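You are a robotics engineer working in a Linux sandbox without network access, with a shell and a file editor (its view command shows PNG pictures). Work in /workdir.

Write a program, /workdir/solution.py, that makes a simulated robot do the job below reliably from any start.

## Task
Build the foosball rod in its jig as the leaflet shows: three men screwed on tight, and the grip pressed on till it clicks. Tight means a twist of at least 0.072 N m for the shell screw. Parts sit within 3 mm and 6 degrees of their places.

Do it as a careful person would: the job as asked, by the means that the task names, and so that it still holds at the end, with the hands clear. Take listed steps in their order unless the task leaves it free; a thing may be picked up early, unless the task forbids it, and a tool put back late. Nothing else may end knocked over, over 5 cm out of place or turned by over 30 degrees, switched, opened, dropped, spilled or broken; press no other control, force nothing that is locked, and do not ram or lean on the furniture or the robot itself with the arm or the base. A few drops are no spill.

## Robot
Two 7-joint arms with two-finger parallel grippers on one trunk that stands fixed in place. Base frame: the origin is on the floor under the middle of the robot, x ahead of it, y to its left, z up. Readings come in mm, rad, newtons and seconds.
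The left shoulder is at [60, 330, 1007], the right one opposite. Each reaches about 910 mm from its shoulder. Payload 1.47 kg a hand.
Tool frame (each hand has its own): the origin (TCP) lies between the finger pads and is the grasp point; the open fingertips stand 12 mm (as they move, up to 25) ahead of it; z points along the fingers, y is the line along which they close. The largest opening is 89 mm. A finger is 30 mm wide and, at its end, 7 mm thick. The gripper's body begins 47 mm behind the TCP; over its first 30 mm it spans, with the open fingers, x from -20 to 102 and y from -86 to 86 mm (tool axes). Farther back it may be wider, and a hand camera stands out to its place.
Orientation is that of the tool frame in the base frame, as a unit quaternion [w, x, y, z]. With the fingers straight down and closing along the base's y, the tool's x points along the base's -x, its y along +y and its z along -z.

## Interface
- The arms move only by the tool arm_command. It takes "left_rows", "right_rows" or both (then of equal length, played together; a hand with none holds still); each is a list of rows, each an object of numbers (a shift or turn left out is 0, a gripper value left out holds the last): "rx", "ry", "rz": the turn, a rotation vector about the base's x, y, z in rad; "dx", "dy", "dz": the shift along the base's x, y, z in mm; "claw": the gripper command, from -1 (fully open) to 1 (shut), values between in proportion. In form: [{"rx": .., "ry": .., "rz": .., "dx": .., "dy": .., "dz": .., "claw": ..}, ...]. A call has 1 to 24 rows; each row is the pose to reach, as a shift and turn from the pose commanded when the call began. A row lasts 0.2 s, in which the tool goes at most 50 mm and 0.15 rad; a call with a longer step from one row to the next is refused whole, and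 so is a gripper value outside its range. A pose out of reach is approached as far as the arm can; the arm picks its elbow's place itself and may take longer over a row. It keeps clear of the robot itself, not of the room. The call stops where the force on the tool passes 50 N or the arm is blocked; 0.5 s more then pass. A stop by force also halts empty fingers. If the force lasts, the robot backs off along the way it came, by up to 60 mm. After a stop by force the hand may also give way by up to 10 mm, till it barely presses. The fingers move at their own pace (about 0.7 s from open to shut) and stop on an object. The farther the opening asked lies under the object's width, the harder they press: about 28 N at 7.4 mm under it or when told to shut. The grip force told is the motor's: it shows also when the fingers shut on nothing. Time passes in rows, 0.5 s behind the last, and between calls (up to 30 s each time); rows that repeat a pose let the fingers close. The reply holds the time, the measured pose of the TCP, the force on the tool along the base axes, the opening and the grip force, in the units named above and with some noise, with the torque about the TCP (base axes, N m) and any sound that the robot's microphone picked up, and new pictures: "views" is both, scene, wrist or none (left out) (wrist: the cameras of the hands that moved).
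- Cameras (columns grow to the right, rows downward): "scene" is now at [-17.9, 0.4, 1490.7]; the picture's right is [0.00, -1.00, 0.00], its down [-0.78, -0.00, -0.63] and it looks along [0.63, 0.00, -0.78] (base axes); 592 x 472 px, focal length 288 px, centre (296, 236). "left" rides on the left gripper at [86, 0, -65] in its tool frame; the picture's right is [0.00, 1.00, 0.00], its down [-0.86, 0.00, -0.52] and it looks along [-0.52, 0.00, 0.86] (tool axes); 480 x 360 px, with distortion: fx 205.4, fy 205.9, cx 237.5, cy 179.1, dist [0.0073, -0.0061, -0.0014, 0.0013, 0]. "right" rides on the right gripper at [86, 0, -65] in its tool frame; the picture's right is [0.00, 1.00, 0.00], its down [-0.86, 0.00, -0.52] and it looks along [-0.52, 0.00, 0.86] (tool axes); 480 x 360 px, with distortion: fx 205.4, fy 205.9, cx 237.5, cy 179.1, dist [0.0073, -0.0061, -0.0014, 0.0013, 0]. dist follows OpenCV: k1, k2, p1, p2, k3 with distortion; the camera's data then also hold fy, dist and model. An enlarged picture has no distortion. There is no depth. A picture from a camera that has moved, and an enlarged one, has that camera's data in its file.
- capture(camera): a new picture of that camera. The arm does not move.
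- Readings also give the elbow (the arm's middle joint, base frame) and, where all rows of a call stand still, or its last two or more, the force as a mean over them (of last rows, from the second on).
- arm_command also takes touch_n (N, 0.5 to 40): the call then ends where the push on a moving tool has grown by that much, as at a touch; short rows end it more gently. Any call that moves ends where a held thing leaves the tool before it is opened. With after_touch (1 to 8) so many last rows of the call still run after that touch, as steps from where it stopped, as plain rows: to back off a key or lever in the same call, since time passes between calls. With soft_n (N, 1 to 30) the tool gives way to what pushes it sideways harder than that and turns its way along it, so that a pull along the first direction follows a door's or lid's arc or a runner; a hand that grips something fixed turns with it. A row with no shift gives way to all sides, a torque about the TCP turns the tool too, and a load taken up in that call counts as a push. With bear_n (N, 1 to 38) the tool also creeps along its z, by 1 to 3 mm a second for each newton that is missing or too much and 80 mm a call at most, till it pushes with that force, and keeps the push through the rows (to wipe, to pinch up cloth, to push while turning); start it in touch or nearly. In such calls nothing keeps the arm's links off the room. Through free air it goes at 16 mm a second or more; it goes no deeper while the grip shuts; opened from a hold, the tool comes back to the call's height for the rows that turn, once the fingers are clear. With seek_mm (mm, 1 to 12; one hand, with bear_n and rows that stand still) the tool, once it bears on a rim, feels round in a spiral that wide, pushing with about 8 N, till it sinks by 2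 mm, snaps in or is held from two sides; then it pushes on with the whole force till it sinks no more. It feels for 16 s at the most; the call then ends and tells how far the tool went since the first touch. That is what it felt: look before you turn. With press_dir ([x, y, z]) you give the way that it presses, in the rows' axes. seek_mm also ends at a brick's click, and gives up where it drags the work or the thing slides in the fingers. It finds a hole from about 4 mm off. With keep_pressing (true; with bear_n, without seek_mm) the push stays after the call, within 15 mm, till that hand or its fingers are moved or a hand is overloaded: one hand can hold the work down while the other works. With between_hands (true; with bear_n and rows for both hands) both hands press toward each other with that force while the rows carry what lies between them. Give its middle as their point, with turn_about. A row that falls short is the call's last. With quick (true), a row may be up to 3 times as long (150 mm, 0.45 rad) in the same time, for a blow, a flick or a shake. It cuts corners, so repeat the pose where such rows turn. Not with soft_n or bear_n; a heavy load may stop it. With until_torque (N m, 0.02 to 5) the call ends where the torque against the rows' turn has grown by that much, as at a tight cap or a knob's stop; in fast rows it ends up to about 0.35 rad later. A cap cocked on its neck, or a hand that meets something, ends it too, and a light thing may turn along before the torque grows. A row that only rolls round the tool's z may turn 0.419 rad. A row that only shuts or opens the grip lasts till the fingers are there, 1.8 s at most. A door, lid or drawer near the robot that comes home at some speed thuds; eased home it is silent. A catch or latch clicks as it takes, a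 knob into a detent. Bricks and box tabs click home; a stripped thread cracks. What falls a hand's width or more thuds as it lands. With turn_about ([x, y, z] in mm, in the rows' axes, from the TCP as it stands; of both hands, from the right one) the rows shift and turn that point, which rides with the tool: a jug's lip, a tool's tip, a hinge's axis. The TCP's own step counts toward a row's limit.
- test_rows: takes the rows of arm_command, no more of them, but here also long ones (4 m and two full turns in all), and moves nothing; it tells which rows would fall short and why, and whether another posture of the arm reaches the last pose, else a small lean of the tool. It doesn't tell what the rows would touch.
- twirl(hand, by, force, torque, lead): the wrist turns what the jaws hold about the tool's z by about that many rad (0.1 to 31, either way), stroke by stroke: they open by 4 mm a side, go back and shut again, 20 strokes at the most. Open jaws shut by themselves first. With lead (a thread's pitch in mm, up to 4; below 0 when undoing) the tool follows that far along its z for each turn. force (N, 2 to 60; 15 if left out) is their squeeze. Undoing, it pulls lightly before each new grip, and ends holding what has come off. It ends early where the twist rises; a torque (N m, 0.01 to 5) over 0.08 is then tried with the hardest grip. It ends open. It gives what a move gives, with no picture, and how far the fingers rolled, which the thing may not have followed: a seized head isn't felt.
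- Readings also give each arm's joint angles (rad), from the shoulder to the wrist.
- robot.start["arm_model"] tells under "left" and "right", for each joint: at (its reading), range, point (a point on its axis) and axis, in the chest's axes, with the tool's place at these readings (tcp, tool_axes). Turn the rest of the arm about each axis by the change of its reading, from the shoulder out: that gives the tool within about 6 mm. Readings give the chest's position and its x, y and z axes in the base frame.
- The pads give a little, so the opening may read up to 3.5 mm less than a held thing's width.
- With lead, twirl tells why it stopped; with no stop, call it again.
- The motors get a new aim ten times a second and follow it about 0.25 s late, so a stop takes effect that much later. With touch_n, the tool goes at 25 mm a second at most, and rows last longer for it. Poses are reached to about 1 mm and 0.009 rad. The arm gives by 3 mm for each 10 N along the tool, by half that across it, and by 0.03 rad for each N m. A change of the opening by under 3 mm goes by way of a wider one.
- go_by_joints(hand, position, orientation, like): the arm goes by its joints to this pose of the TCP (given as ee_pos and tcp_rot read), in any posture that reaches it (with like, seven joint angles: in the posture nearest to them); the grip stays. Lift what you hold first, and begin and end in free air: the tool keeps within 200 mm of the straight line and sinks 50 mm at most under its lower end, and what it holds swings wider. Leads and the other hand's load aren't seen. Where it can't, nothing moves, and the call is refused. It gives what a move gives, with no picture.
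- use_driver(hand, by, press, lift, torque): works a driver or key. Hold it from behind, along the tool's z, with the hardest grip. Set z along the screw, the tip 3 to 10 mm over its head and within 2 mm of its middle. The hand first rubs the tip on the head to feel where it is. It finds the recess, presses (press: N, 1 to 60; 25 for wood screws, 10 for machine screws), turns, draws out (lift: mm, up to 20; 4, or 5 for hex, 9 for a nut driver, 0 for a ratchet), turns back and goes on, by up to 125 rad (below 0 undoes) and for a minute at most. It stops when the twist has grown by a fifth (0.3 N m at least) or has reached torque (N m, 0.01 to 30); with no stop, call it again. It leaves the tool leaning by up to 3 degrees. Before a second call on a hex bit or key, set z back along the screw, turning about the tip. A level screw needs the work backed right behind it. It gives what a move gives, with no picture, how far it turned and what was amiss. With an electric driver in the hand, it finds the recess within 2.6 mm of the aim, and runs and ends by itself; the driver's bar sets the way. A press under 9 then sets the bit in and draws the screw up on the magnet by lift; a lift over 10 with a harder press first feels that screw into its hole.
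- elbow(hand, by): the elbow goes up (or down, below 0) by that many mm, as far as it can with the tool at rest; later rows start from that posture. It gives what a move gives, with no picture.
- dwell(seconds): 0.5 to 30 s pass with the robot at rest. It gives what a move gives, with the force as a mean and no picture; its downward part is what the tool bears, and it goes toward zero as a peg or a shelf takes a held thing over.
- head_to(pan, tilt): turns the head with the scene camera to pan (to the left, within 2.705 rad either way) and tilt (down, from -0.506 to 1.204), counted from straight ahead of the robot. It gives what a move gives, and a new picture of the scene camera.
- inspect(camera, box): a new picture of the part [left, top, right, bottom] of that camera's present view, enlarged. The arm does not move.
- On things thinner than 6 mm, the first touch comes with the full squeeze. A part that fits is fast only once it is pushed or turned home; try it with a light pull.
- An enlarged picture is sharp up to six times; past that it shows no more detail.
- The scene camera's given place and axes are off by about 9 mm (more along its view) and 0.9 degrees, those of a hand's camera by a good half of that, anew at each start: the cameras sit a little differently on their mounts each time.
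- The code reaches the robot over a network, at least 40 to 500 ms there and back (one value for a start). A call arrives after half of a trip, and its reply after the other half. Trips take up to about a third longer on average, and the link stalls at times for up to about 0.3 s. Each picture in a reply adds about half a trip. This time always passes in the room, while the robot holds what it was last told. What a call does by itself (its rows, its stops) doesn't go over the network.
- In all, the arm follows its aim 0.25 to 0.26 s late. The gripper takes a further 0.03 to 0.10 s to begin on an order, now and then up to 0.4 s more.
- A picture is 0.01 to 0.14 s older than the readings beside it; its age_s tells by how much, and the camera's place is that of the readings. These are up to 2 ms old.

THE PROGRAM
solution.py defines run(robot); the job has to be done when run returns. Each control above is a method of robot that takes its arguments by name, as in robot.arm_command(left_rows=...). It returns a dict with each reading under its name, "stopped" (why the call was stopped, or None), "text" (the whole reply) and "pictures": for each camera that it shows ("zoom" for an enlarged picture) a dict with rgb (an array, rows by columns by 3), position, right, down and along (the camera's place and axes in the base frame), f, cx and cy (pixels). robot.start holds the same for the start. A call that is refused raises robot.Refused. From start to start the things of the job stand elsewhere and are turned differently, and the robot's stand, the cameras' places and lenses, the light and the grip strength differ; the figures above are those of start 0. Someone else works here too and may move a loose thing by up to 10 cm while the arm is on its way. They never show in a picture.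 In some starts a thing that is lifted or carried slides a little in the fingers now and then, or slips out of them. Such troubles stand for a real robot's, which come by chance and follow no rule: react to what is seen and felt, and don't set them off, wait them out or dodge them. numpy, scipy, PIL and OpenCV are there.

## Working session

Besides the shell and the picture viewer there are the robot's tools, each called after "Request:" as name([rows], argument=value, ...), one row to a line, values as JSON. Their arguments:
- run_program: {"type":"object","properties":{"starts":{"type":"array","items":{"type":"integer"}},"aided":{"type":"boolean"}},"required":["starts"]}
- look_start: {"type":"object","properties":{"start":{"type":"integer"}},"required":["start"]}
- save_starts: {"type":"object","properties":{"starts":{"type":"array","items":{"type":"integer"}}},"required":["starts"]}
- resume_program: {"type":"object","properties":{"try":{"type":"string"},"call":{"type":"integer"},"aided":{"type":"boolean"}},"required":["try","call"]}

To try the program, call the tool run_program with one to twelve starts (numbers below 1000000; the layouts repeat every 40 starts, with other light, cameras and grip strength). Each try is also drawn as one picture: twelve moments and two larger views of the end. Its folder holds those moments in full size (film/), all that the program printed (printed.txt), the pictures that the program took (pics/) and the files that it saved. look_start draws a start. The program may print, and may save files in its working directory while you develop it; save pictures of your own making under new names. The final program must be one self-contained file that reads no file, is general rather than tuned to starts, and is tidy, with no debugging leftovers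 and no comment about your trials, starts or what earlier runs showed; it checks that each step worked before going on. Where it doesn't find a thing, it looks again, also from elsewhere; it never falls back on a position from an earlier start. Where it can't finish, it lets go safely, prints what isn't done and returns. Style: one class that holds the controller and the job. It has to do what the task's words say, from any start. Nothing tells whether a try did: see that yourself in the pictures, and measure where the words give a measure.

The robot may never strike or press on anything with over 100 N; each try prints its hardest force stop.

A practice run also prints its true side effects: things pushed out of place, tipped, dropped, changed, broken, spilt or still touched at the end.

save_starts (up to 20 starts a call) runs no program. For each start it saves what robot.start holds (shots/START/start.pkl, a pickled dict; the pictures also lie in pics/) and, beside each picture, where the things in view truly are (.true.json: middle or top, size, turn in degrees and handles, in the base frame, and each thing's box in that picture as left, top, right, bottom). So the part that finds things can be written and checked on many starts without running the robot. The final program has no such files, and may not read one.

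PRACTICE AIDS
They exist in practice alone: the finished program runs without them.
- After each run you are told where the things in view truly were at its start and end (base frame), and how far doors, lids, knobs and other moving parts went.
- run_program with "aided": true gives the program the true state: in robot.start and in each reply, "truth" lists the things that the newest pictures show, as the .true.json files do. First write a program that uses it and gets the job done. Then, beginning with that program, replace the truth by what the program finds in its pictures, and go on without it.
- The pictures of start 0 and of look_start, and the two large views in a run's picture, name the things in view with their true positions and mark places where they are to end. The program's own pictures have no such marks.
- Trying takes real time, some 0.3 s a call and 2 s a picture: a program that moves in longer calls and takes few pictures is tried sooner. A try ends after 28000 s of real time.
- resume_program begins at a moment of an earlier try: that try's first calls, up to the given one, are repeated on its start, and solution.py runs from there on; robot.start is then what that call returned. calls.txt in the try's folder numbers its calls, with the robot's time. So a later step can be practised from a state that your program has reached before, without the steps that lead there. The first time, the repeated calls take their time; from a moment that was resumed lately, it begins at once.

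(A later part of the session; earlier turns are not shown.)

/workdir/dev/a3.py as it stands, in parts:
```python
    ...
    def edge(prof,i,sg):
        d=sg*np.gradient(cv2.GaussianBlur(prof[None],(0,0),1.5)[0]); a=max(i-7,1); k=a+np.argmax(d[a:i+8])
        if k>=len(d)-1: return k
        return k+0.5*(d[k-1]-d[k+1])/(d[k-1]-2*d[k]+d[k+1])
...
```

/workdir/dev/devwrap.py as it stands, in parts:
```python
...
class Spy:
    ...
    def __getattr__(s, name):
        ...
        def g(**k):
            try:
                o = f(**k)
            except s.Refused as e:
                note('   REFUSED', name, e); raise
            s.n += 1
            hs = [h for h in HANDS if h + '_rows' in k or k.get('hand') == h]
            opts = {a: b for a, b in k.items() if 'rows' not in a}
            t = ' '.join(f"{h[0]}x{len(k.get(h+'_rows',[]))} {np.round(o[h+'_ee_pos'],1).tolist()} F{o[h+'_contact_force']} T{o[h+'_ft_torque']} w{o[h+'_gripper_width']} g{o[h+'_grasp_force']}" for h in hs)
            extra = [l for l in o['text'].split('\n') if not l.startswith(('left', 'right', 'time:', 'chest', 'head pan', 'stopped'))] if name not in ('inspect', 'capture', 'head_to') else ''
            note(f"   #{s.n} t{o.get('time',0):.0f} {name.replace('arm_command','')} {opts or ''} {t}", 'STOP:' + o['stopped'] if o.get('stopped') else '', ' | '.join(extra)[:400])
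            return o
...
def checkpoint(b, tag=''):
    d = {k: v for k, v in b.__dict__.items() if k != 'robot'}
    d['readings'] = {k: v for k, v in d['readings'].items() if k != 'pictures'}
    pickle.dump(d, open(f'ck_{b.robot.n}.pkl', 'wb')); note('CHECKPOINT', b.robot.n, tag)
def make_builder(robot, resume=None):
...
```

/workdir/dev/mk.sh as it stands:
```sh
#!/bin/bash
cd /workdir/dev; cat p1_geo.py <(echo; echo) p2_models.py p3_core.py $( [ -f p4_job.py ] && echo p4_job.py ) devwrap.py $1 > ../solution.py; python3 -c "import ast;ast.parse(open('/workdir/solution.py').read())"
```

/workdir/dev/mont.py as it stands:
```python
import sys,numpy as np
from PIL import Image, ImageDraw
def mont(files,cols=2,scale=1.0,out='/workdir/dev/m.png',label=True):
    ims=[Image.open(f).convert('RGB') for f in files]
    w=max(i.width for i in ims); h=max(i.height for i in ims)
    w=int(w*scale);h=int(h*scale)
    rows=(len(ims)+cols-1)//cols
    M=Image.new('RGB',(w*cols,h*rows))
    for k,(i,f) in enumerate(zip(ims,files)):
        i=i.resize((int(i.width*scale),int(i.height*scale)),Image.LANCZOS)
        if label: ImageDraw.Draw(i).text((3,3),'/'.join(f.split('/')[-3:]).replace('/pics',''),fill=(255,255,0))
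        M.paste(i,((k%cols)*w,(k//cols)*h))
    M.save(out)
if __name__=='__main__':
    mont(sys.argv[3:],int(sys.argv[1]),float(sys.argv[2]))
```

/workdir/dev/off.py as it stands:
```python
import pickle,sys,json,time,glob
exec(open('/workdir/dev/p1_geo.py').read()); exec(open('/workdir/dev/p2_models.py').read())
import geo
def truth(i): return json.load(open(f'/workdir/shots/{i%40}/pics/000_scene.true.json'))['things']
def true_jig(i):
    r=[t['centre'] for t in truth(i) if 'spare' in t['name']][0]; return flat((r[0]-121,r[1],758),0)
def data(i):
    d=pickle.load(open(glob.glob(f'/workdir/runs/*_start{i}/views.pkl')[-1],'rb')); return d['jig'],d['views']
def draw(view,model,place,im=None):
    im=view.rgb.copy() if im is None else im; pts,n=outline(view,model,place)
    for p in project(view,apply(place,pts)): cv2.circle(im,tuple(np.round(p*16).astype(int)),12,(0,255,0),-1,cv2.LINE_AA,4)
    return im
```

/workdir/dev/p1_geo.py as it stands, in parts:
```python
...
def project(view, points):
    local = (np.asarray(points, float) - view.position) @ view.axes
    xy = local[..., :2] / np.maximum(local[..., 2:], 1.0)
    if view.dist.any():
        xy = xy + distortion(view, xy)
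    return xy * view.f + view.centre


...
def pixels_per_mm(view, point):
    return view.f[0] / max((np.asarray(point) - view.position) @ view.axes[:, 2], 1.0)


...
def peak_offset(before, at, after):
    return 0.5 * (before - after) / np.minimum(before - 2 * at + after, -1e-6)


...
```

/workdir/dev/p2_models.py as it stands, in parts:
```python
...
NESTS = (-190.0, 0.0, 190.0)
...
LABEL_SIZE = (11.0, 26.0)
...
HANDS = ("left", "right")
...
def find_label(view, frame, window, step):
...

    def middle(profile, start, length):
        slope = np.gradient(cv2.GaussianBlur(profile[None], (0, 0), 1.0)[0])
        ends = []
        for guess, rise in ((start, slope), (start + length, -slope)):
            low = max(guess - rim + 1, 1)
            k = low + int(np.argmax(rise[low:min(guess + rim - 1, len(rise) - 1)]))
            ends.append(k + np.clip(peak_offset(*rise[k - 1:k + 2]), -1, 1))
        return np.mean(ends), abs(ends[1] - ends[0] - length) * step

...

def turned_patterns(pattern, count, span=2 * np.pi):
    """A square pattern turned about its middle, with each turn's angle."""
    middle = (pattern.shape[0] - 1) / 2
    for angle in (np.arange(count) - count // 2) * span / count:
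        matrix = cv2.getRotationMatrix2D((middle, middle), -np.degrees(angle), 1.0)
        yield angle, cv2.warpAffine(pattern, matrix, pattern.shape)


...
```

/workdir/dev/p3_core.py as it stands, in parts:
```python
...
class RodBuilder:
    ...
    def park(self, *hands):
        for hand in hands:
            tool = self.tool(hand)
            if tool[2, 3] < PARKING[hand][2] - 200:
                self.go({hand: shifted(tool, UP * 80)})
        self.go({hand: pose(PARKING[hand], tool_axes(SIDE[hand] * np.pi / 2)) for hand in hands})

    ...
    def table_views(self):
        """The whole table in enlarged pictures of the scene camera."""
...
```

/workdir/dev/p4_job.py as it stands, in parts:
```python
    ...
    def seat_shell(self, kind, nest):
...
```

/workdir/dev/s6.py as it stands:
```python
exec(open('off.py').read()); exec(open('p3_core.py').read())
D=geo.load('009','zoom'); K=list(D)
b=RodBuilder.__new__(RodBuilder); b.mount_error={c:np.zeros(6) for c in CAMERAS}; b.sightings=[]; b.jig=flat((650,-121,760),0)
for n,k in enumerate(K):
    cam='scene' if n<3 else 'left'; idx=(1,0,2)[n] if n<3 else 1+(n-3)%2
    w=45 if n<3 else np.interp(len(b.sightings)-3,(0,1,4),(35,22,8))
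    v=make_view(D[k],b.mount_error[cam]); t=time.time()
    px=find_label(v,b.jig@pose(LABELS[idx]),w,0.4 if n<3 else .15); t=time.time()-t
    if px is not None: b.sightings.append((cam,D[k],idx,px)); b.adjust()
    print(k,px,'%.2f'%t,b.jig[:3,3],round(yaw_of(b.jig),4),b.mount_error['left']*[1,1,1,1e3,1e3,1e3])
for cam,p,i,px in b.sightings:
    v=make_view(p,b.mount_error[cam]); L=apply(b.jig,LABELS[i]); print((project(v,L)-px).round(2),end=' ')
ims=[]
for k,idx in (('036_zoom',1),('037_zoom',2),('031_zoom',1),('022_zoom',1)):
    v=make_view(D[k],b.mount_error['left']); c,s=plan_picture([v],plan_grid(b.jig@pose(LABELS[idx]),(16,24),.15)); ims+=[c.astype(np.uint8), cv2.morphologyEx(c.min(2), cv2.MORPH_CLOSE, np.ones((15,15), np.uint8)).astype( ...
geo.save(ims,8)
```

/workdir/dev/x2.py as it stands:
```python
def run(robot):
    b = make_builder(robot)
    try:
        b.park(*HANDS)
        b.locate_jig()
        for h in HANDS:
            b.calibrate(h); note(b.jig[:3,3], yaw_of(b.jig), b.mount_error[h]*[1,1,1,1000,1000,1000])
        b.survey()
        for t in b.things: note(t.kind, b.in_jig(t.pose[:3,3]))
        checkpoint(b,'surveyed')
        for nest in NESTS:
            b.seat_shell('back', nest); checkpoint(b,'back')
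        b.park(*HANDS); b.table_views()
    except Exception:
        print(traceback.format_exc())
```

View /workdir/dev/m.png

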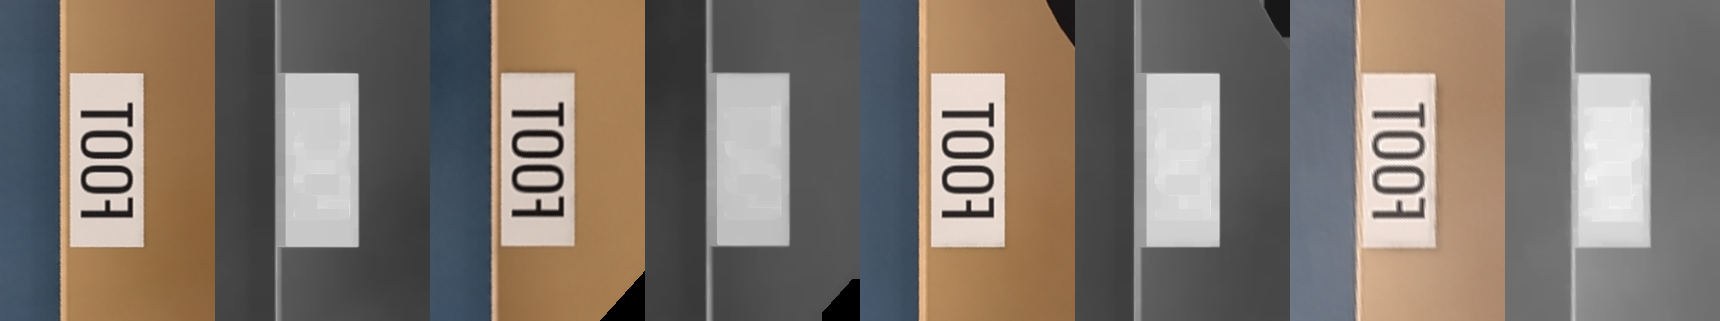

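```bash
cd /workdir/dev; python3 - <<'E'
p=open('p2_models.py').read()
a=p.index('    def middle(profile, start, length):'); b=p.index('def turned_patterns')
p=p[:a]+'''    def edge(profile, guess):
        """Where the profile falls fastest near the guess."""
        fall = -np.gradient(cv2.GaussianBlur(profile[None], (0, 0), 1.0)[0])
        low = max(guess - rim + 1, 1)
        k = low + int(np.argmax(fall[low:min(guess + rim - 1, len(fall) - 1)]))
        return step * (k + np.clip(peak_offset(*fall[k - 1:k + 2]), -1, 1))

    # The label's near edge is not used: the plate's bright rim runs beside it.
    x = edge(white[row + rim // 2:row + size[0] - rim // 2].mean(0), column + size[1]) - half[0]
    along = white[:, column + rim:column + size[1] - rim].mean(1)
    first, last = edge(-along, row), edge(along, row + size[0])
    if abs(last - first - LABEL_SIZE[1]) > 1.0 + 1.5 / pixels_per_mm(view, frame[:3, 3]):
        return None
    return project(view, origin + frame[:3, :3] @ (x, (first + last) / 2, 0))


'''+p[b:]
open('p2_models.py','w').write(p)
E
python3 s6.py | tail -9; ./mk.sh x2.py
```

```text
027_zoom [117.71 280.6 ] 0.04 [ 642.84 -130.1   757.82] -0.0018 [10.43 -0.42  4.75 -4.38  5.95 12.96]
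028_zoom [229.39 204.55] 0.04 [ 642.88 -130.09  757.78] -0.0014 [10.36 -0.48  4.76 -4.49  6.24 12.62]
031_zoom [278.58 213.45] 0.04 [ 643.05 -129.98  757.82] 0.0001 [10.1  -0.48  4.72 -4.56  7.38 11.62]
032_zoom [192.4  146.33] 0.04 [ 642.99 -130.03  757.84] -0.0006 [10.18 -0.41  4.69 -4.36  7.01 12.12]
036_zoom [224.4  173.33] 0.05 [ 643.06 -129.96  757.83] 0.0003 [10.07 -0.58  4.71 -4.96  7.46 11.13]
037_zoom [126.08 238.39] 0.04 [ 643.04 -129.96  757.85] 0.0002 [10.05 -0.55  4.69 -4.87  7.5  11.31]
041_zoom [139.29 187.16] 0.04 [ 643.1  -129.91  757.74] 0.0006 [10.03 -0.6   4.75 -4.75  7.58 10.97]
042_zoom [192.7  261.19] 0.04 [ 643.11 -129.91  757.74] 0.0007 [10.02 -0.6   4.74 -4.75  7.66 10.89]
[0.12 0.05] [ 0.1  -0.08] [-0.21  0.02] [0.39 0.52] [-0.07  0.21] [ 0.37 -0.54] [0.05 0.39] [0.04 0.38] [0.21 0.2 ] [ 0.23 -0.64] [ 0.17 -0.02] [-0.43  0.22] [-0.17  0.39] [-0.26 -0.45] [-0.23 -0.15] [-0.08 -0.57] [0.02 0.05] 
```

Request:
run_program(starts=[2])

```text
start 2: the program ran to its end; ended at 126 s after 84 calls; force stops 0; side effects: fr back1 is still touched; picture: runs/010_start2/film.png
truly, at the start (base frame, mm): foosball man back shell middle [520.0, 176.0, 749.0], turned -88.0 degrees; foosball man front shell middle [498.0, -425.0, 746.0], turned 111.0 degrees; foosball man back shell middle [525.0, 234.0, 749.0], turned -90.0 degrees; foosball man front shell middle [517.0, -523.0, 746.0], turned 95.0 degrees; foosball man back shell middle [520.0, 333.0, 749.0], turned 165.0 degrees; foosball man front shell middle [544.0, -645.0, 746.0], turned -108.0 degrees; spare foosball rod middle [764.0, -130.0, 760.0], turned -180.0 degrees; shell screw middle [452.0, -46.0, 753.0], turned -68.0 degrees; shell screw middle [462.0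, -14.0, 753.0], turned 54.0 degrees; shell screw middle [727.0, -141.0, 753.0], turned 114.0 degrees; rod grip middle [696.0, -493.0, 756.0], turned -6.0 degrees; cross screwdriver middle [482.0, -206.0, 755.0], turned 94.0 degrees
truly, at the end (base frame, mm): foosball man back shell middle [626.0, -320.0, 767.0], turned -90.0 degrees; foosball man front shell middle [498.0, -425.0, 746.0], turned 111.0 degrees; foosball man back shell middle [622.0, -51.0, 795.0], turned -90.0 degrees; foosball man front shell middle [517.0, -523.0, 746.0], turned 95.0 degrees; foosball man back shell middle [520.0, 333.0, 749.0], turned 165.0 degrees; foosball man front shell middle [544.0, -645.0, 746.0], turned -108.0 degrees; spare foosball rod middle [764.0, -130.0, 760.0], turned -180.0 degrees; shell screw middle [452.0, -46.0, 753.0], turned -68.0 degrees; shell screw middle [462.0, -14.0, 753.0], turned 54.0 degrees; shell screw middle [727.0, -141.0, 753.0], turned 114.0 degrees; rod grip middle [696.0, -493.0, 756.0], turned -6.0 degrees; cross screwdriver middle [482.0, -206.0, 755.0], turned 94.0 degrees; leaflet middle [940.0, -46.0, 873.0], turned -80.0 degrees
Traceback (most recent call last):
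  File "solution.py", line 1243, in run
    b.seat_shell('back', nest); checkpoint(b,'back')
    ~~~~~~~~~~~~^^^^^^^^^^^^^^
  File "solution.py", line 1171, in seat_shell
    self.carry(hand, shifted(home, UP * 28 + aside))
    ~~~~~~~~~~^^^^^^^^^^^^^^^^^^^^^^^^^^^^^^^^^^^^^^
  File "solution.py", line 1117, in carry
    self.travel(hand, place @ inverse(self.held[hand].in_hand))
    ~~~~~~~~~~~^^^^^^^^^^^^^^^^^^^^^^^^^^^^^^^^^^^^^^^^^^^^^^^^
  File "solution.py", line 847, in travel
    self.go({hand: shifted(goal, UP * lifts[1])}, opening=opening, hold=1)
    ~~~~~~~^^^^^^^^^^^^^^^^^^^^^^^^^^^^^^^^^^^^^^^^^^^^^^^^^^^^^^^^^^^^^^^
  File "solution.py", line 835, in go
    raise Trouble("a pose is out of reach")
<run_path>.Trouble: a pose is out of reach
```

```bash
cd /workdir; cut -c1-200 runs/010_start2/log.txt | grep -v inspect | sed -n '9,200p'; python3 dev/mont.py 3 1 $(ls runs/010_start2/fit*.png)
```

```text
   #16 t32   lx16 [618.8, 12.1, 854.3] F[0.4, -1.0, -0.1] T[0.03, 0.01, 0.0] w88.8 g0.0  
   #17 t33 dwell {'seconds': 0.5}   
   #20 t37   lx14 [563.5, 1.7, 867.0] F[-0.8, -0.4, 0.1] T[0.01, 0.01, -0.01] w88.8 g0.1  
   #21 t38 dwell {'seconds': 0.5}   
[ 642.98 -129.87  757.98] -9.751881201725638e-06 [ 9.88 -0.7   4.77 -5.99  8.05 11.71]
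   #24 t43   lx17 [298.0, 561.1, 1059.6] F[0.3, -0.4, 0.6] T[0.02, 0.04, 0.01] w88.8 g0.0  
   #25 t48   rx22 [460.8, -319.2, 936.9] F[0.2, 0.3, 0.4] T[0.01, 0.0, -0.02] w89.0 g0.0  
   #26 t50   rx11 [533.6, -208.3, 881.1] F[-0.1, -0.2, 1.0] T[0.04, 0.01, -0.02] w89.0 g0.1  
   #27 t52 dwell {'seconds': 0.5}   
   #30 t56   rx14 [579.1, -245.2, 880.8] F[-0.7, -0.9, 0.1] T[0.01, 0.01, -0.01] w89.0 g0.0  
   #31 t58 dwell {'seconds': 0.5}   
   #34 t62   rx16 [571.0, -196.5, 880.2] F[-0.3, -0.3, -0.4] T[0.02, 0.0, -0.04] w89.0 g0.0  
   #35 t63 dwell {'seconds': 0.5}   
   #38 t68   rx14 [543.1, -248.8, 882.2] F[-0.3, -0.1, -0.3] T[-0.02, 0.01, -0.03] w89.0 g0.0  
   #39 t69 dwell {'seconds': 0.5}   
[ 643.04 -129.62  758.3 ] 0.0005200318109558074 [  8.22  -2.34  -6.43   2.     6.04 -11.78]
   #42 t73   lx11 [302.0, 558.8, 1060.4] F[-0.5, -2.0, -0.4] T[0.03, 0.05, -0.02] w88.8 g0.0 rx11 [298.1, -561.1, 1059.6] F[0.4, 0.5, 0.4] T[-0.02, 0.0, 0.0] w89.0 g0.0  
rod [121.   0.   2.]
back [-100.55  363.18   -5.6 ]
back [-105.52  306.19   -5.59]
back [-127.44  444.84   -5.6 ]
grip [  52.85 -362.57   -2.49]
front [ -82.13 -520.54  -18.  ]
front [-143.47 -394.07  -17.99]
front [-161.54 -300.58  -17.99]
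screw [ 86.16 -11.66 -18.  ]
screw [-181.17  115.95  -18.  ]
screw [-190.66   83.96  -18.  ]
CHECKPOINT 45 surveyed
   #46 t80   rx22 [534.3, 177.9, 822.8] F[0.5, 0.0, -0.3] T[0.0, -0.02, -0.01] w45.4 g0.0  
FIT back share 1.00 moved [-0.41  0.61 -0.17] [-0.08 -1.4   0.48] in jig [-105.94  306.78   -5.76]
   #48 t81   rx2 [532.5, 178.0, 789.7] F[-0.7, -0.5, 0.1] T[-0.04, 0.01, 0.01] w45.4 g0.1  
   #49 t82   rx2 [532.5, 176.4, 789.1] F[-0.1, -0.2, -0.4] T[0.0, 0.01, -0.03] w45.4 g0.0  
   #50 t83  {'touch_n': 4} rx4 [533.1, 177.0, 772.2] F[0.4, 0.8, -0.8] T[0.02, 0.01, 0.02] w45.4 g0.1  
   #51 t84   rx2 [532.9, 177.0, 772.4] F[-0.1, 0.8, 0.6] T[-0.01, 0.0, -0.01] w45.4 g0.0  
   #52 t85   rx2 [531.7, 176.2, 771.2] F[0.5, 0.1, 1.1] T[-0.02, -0.01, 0.0] w45.4 g0.1  
   #53 t86   rx2 [533.1, 177.0, 771.3] F[-0.5, 0.6, 0.2] T[-0.05, 0.0, 0.0] w45.4 g0.1  
   #54 t88   rx1 [533.1, 177.0, 771.4] F[-0.1, -0.5, 0.5] T[0.01, 0.01, -0.02] w31.8 g27.9  
   #55 t89   rx3 [533.9, 176.8, 797.1] F[0.6, -0.1, -0.5] T[0.0, 0.0, -0.02] w31.8 g27.8  
   #56 t90   rx2 [533.6, 176.9, 819.8] F[-0.4, -0.7, -0.3] T[-0.02, -0.01, 0.01] w31.8 g27.3  
   #57 t93   rx13 [639.9, -254.5, 816.7] F[0.3, 0.7, 0.1] T[-0.01, 0.05, -0.04] w31.8 g28.4  
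FIT back share 1.00 moved [ 0.02  0.4  -0.48] [ 0.18 -8.7   0.02] in jig [   0.66 -124.51   39.06]
   #59 t94   rx2 [639.6, -319.2, 819.5] F[0.0, 0.8, 0.2] T[-0.06, -0.02, 0.02] w31.8 g27.6  
   #60 t96   rx3 [638.0, -321.1, 794.8] F[-0.2, 0.7, -0.7] T[0.03, 0.01, -0.01] w31.8 g27.1  
   #61 t97   rx2 [639.8, -320.7, 795.0] F[-0.2, -0.4, 0.4] T[0.02, 0.03, -0.01] w31.8 g27.7  
   #62 t98   rx2 [639.6, -319.8, 795.8] F[-0.8, 0.0, -0.5] T[-0.02, 0.01, 0.01] w31.8 g28.0  
   #63 t99   rx2 [639.6, -319.7, 795.8] F[-0.2, 0.0, 0.3] T[0.0, 0.0, -0.02] w31.8 g28.1  
   #64 t100   rx2 [639.3, -319.9, 795.4] F[-0.6, 0.1, -0.3] T[-0.01, 0.02, -0.01] w31.8 g27.7  
above [  -0.17 -189.89   17.72]
   #65 t102  {'touch_n': 2.5} rx5 [639.5, -320.0, 789.6] F[-0.1, 0.5, -0.3] T[-0.02, 0.0, 0.01] w31.8 g28.0 STOP:stopped in row 5 (right hand): the force on the tool changed by as much as was asked; t
down [   0.07 -189.99   11.93]
FIT back share 0.99 moved [-0.21  0.14  0.63] [-0.29 -1.34  0.61] in jig [  -0.14 -189.84   12.56]
seen [  -0.14 -189.84   12.56]
   #67 t103   rx1 [639.5, -320.0, 789.6] F[-0.8, -0.4, 0.4] T[-0.02, 0.03, -0.01] w39.2 g0.0  
   #68 t104   rx5 [638.3, -320.1, 834.2] F[-0.1, -0.1, 0.0] T[-0.03, -0.02, -0.03] w39.2 g0.0  
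FIT back share 0.96 moved [-0.09  0.24 -0.41] [ -8.04 -13.21  -4.45] in jig [  -0.09 -189.76   11.99]
CHECKPOINT 69 back
   #70 t106   rx3 [638.4, -319.2, 914.8] F[0.2, -0.2, -0.1] T[-0.01, 0.0, -0.03] w39.2 g0.1  
   #71 t109   rx13 [301.0, -563.4, 1060.6] F[-0.7, -0.7, -0.8] T[0.02, 0.0, 0.02] w39.2 g0.1  
   #72 t113   lx14 [525.5, 233.5, 820.3] F[0.0, 0.8, -0.2] T[0.02, -0.01, 0.01] w45.4 g0.1  
FIT back share 1.00 moved [-0.61  0.25 -0.25] [-0.16 -1.29 -1.56] in jig [-101.16  363.44   -5.85]
   #74 t114   lx2 [525.0, 232.2, 790.0] F[0.0, 0.3, 0.9] T[0.0, -0.01, 0.01] w45.4 g0.0  
   #75 t115   lx2 [525.3, 234.1, 790.2] F[0.3, 0.6, 0.4] T[0.03, 0.01, 0.0] w45.4 g0.0  
   #76 t116  {'touch_n': 4} lx4 [526.0, 234.2, 772.5] F[-0.5, 0.1, 0.7] T[0.03, -0.02, 0.01] w45.4 g0.2  
   #77 t117   lx2 [526.3, 234.5, 771.4] F[0.2, 0.1, -0.5] T[0.0, 0.0, 0.0] w45.4 g0.0  
   #78 t118   lx2 [525.6, 234.1, 771.1] F[0.2, 0.2, 0.2] T[0.01, -0.02, 0.01] w45.4 g0.1  
   #79 t119   lx1 [525.7, 234.1, 771.1] F[0.1, -0.9, -0.6] T[0.02, -0.02, 0.02] w31.9 g27.7  
   #80 t120   lx3 [524.9, 233.2, 797.9] F[-0.1, 0.3, 0.1] T[-0.03, -0.04, -0.03] w31.9 g28.5  
   #81 t122   lx2 [525.0, 234.6, 818.9] F[-0.6, 0.2, -0.4] T[-0.01, 0.01, -0.01] w31.9 g28.0  
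   #82 t124   lx9 [622.1, -49.9, 816.8] F[1.4, 0.3, 0.0] T[-0.01, 0.01, 0.01] w31.9 g27.5  
   #83 t125   lx2 [621.7, -51.2, 817.7] F[0.0, -0.4, -0.3] T[-0.01, -0.04, -0.04] w31.9 g28.0  
   #84 t126   lx2 [622.5, -51.0, 817.3] F[0.7, 0.1, 0.2] T[0.0, -0.04, 0.02] w31.9 g27.5  
```

View /workdir/dev/m.png

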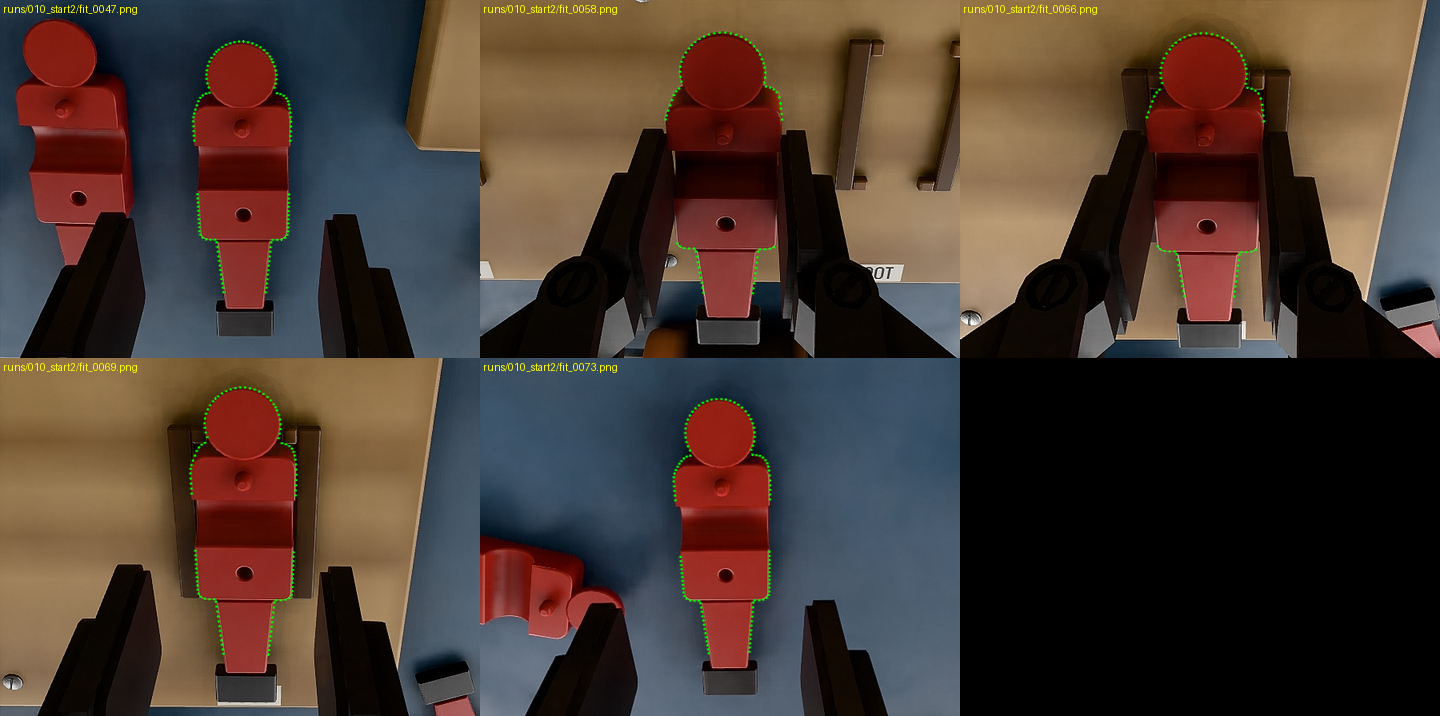

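```bash
cd /workdir/dev; python3 - <<'E'
p=open('devwrap.py').read()
p=p.replace("if not l.startswith(('left', 'right', 'time:', 'chest', 'head pan', 'stopped'))]","if not l.startswith(('left_', 'right_', 'time:', 'chest', 'head pan', 'stopped', 'left joints allow', 'right joints allow')) and l != o.get('stopped')]")
p=p.replace(''' w{o[h+'_gripper_width']} g{o[h+'_grasp_force']}"''',''' w{o[h+'_gripper_width']} g{o[h+'_grasp_force']}" + (f" q{np.round(o[h+'_joint angles'],2).tolist()}" if len(k.get(h+'_rows',[]))>5 else '')''')
p=p.replace("""'STOP:' + o['stopped'] if o.get('stopped') else ''""","""'STOP:' + o['stopped'].replace('the force on the tool changed by as much as was asked','touch')[:160] if o.get('stopped') else ''""")
open('devwrap.py','w').write(p)
E
cat > x3.py <<'E'
def run(robot):
    b = make_builder(robot, ('010', 69))
    try:
        for nest in NESTS[1:]:
            b.seat_shell('back', nest); checkpoint(b,'back')
        b.park(*HANDS); b.table_views()
    except Exception:
        print(traceback.format_exc()); print(b.readings['text'])
E
./mk.sh x3.py
```

```text
(no output)
```

Request:
resume_program(try="010_start2", call=69)

```text
start 2: the program ran to its end; ended at 127 s after 17 calls; force stops 0; side effects: fr back1 is still touched; picture: runs/011_start2/film.png
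truly, at the start (base frame, mm): foosball man back shell middle [520.0, 176.0, 749.0], turned -88.0 degrees; foosball man front shell middle [498.0, -425.0, 746.0], turned 111.0 degrees; foosball man back shell middle [525.0, 234.0, 749.0], turned -90.0 degrees; foosball man front shell middle [517.0, -523.0, 746.0], turned 95.0 degrees; foosball man back shell middle [520.0, 333.0, 749.0], turned 165.0 degrees; foosball man front shell middle [544.0, -645.0, 746.0], turned -108.0 degrees; spare foosball rod middle [764.0, -130.0, 760.0], turned -180.0 degrees; shell screw middle [452.0, -46.0, 753.0], turned -68.0 degrees; shell screw middle [462.0, -14.0, 753.0], turned 54.0 degrees; shell screw middle [727.0, -141.0, 753.0], turned 114.0 degrees; rod grip middle [696.0, -493.0, 756.0], turned -6.0 degrees; cross screwdriver middle [482.0, -206.0, 755.0], turned 94.0 degrees
truly, at the end (base frame, mm): foosball man back shell middle [626.0, -320.0, 767.0], turned -90.0 degrees; foosball man front shell middle [498.0, -425.0, 746.0], turned 111.0 degrees; foosball man back shell middle [623.0, -50.0, 798.0], turned -90.0 degrees; foosball man front shell middle [517.0, -523.0, 746.0], turned 95.0 degrees; foosball man back shell middle [520.0, 333.0, 749.0], turned 165.0 degrees; foosball man front shell middle [544.0, -645.0, 746.0], turned -108.0 degrees; spare foosball rod middle [764.0, -130.0, 760.0], turned -180.0 degrees; shell screw middle [452.0, -46.0, 753.0], turned -68.0 degrees; shell screw middle [462.0, -14.0, 753.0], turned 54.0 degrees; shell screw middle [727.0, -141.0, 753.0], turned 114.0 degrees; rod grip middle [696.0, -493.0, 756.0], turned -6.0 degrees; cross screwdriver middle [482.0, -206.0, 755.0], turned 94.0 degrees; leaflet middle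 [940.0, -46.0, 873.0], turned -80.0 degrees
Traceback (most recent call last):
  File "solution.py", line 1236, in run
    b.seat_shell('back', nest); checkpoint(b,'back')
    ~~~~~~~~~~~~^^^^^^^^^^^^^^
  File "solution.py", line 1171, in seat_shell
    self.carry(hand, shifted(home, UP * 28 + aside))
    ~~~~~~~~~~^^^^^^^^^^^^^^^^^^^^^^^^^^^^^^^^^^^^^^
  File "solution.py", line 1117, in carry
    self.travel(hand, place @ inverse(self.held[hand].in_hand))
    ~~~~~~~~~~~^^^^^^^^^^^^^^^^^^^^^^^^^^^^^^^^^^^^^^^^^^^^^^^^
  File "solution.py", line 847, in travel
    self.go({hand: shifted(goal, UP * lifts[1])}, opening=opening, hold=1)
    ~~~~~~~^^^^^^^^^^^^^^^^^^^^^^^^^^^^^^^^^^^^^^^^^^^^^^^^^^^^^^^^^^^^^^^
  File "solution.py", line 835, in go
    raise Trouble("a pose is out of reach")
<run_path>.Trouble: a pose is out of reach

time: 127.4
left_ee_pos: [623.4, -50.1, 820.4]
left_tcp_rot: [-0.001, 0.998, 0.003, 0.06]
left_contact_force: [1.0, 0.3, -0.6]
left_ft_torque: [0.03, 0.03, 0.01]
left_gripper_width: 31.8
left_grasp_force: 28.0
left_joint angles: [3.063, -1.45, -1.58, 1.23, -1.566, 1.555, 1.159]
left_elbow: [355.8, 301.6, 1043.5]
left hand out of reach, approached as far as the arm can: row 1 (row 1: joint 1 at its end (1 is at the shoulder); short by 15.0 mm and 0.0 rad)
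right_ee_pos: [300.7, -562.9, 1061.8]
right_tcp_rot: [0.0, 0.708, -0.706, 0.001]
right_contact_force: [1.2, -0.6, -0.6]
right_ft_torque: [-0.02, -0.04, 0.03]
right_gripper_width: 39.4
right_grasp_force: 0.0
right_joint angles: [0.281, -0.744, -0.728, 2.204, -0.469, 1.539, 1.283]
right_elbow: [-92.5, -412.6, 1248.9]
left joints allow a turn about the tool's z of: [4.189, -1.745]
chest position: [-0.1, 0.0, 1007.2]
chest axes: [[1.0, 0.0, 0.0], [0.0, 1.0, 0.0], [0.0, 0.0, 1.0]]
head pan, tilt: [-0.002, 0.848]
```

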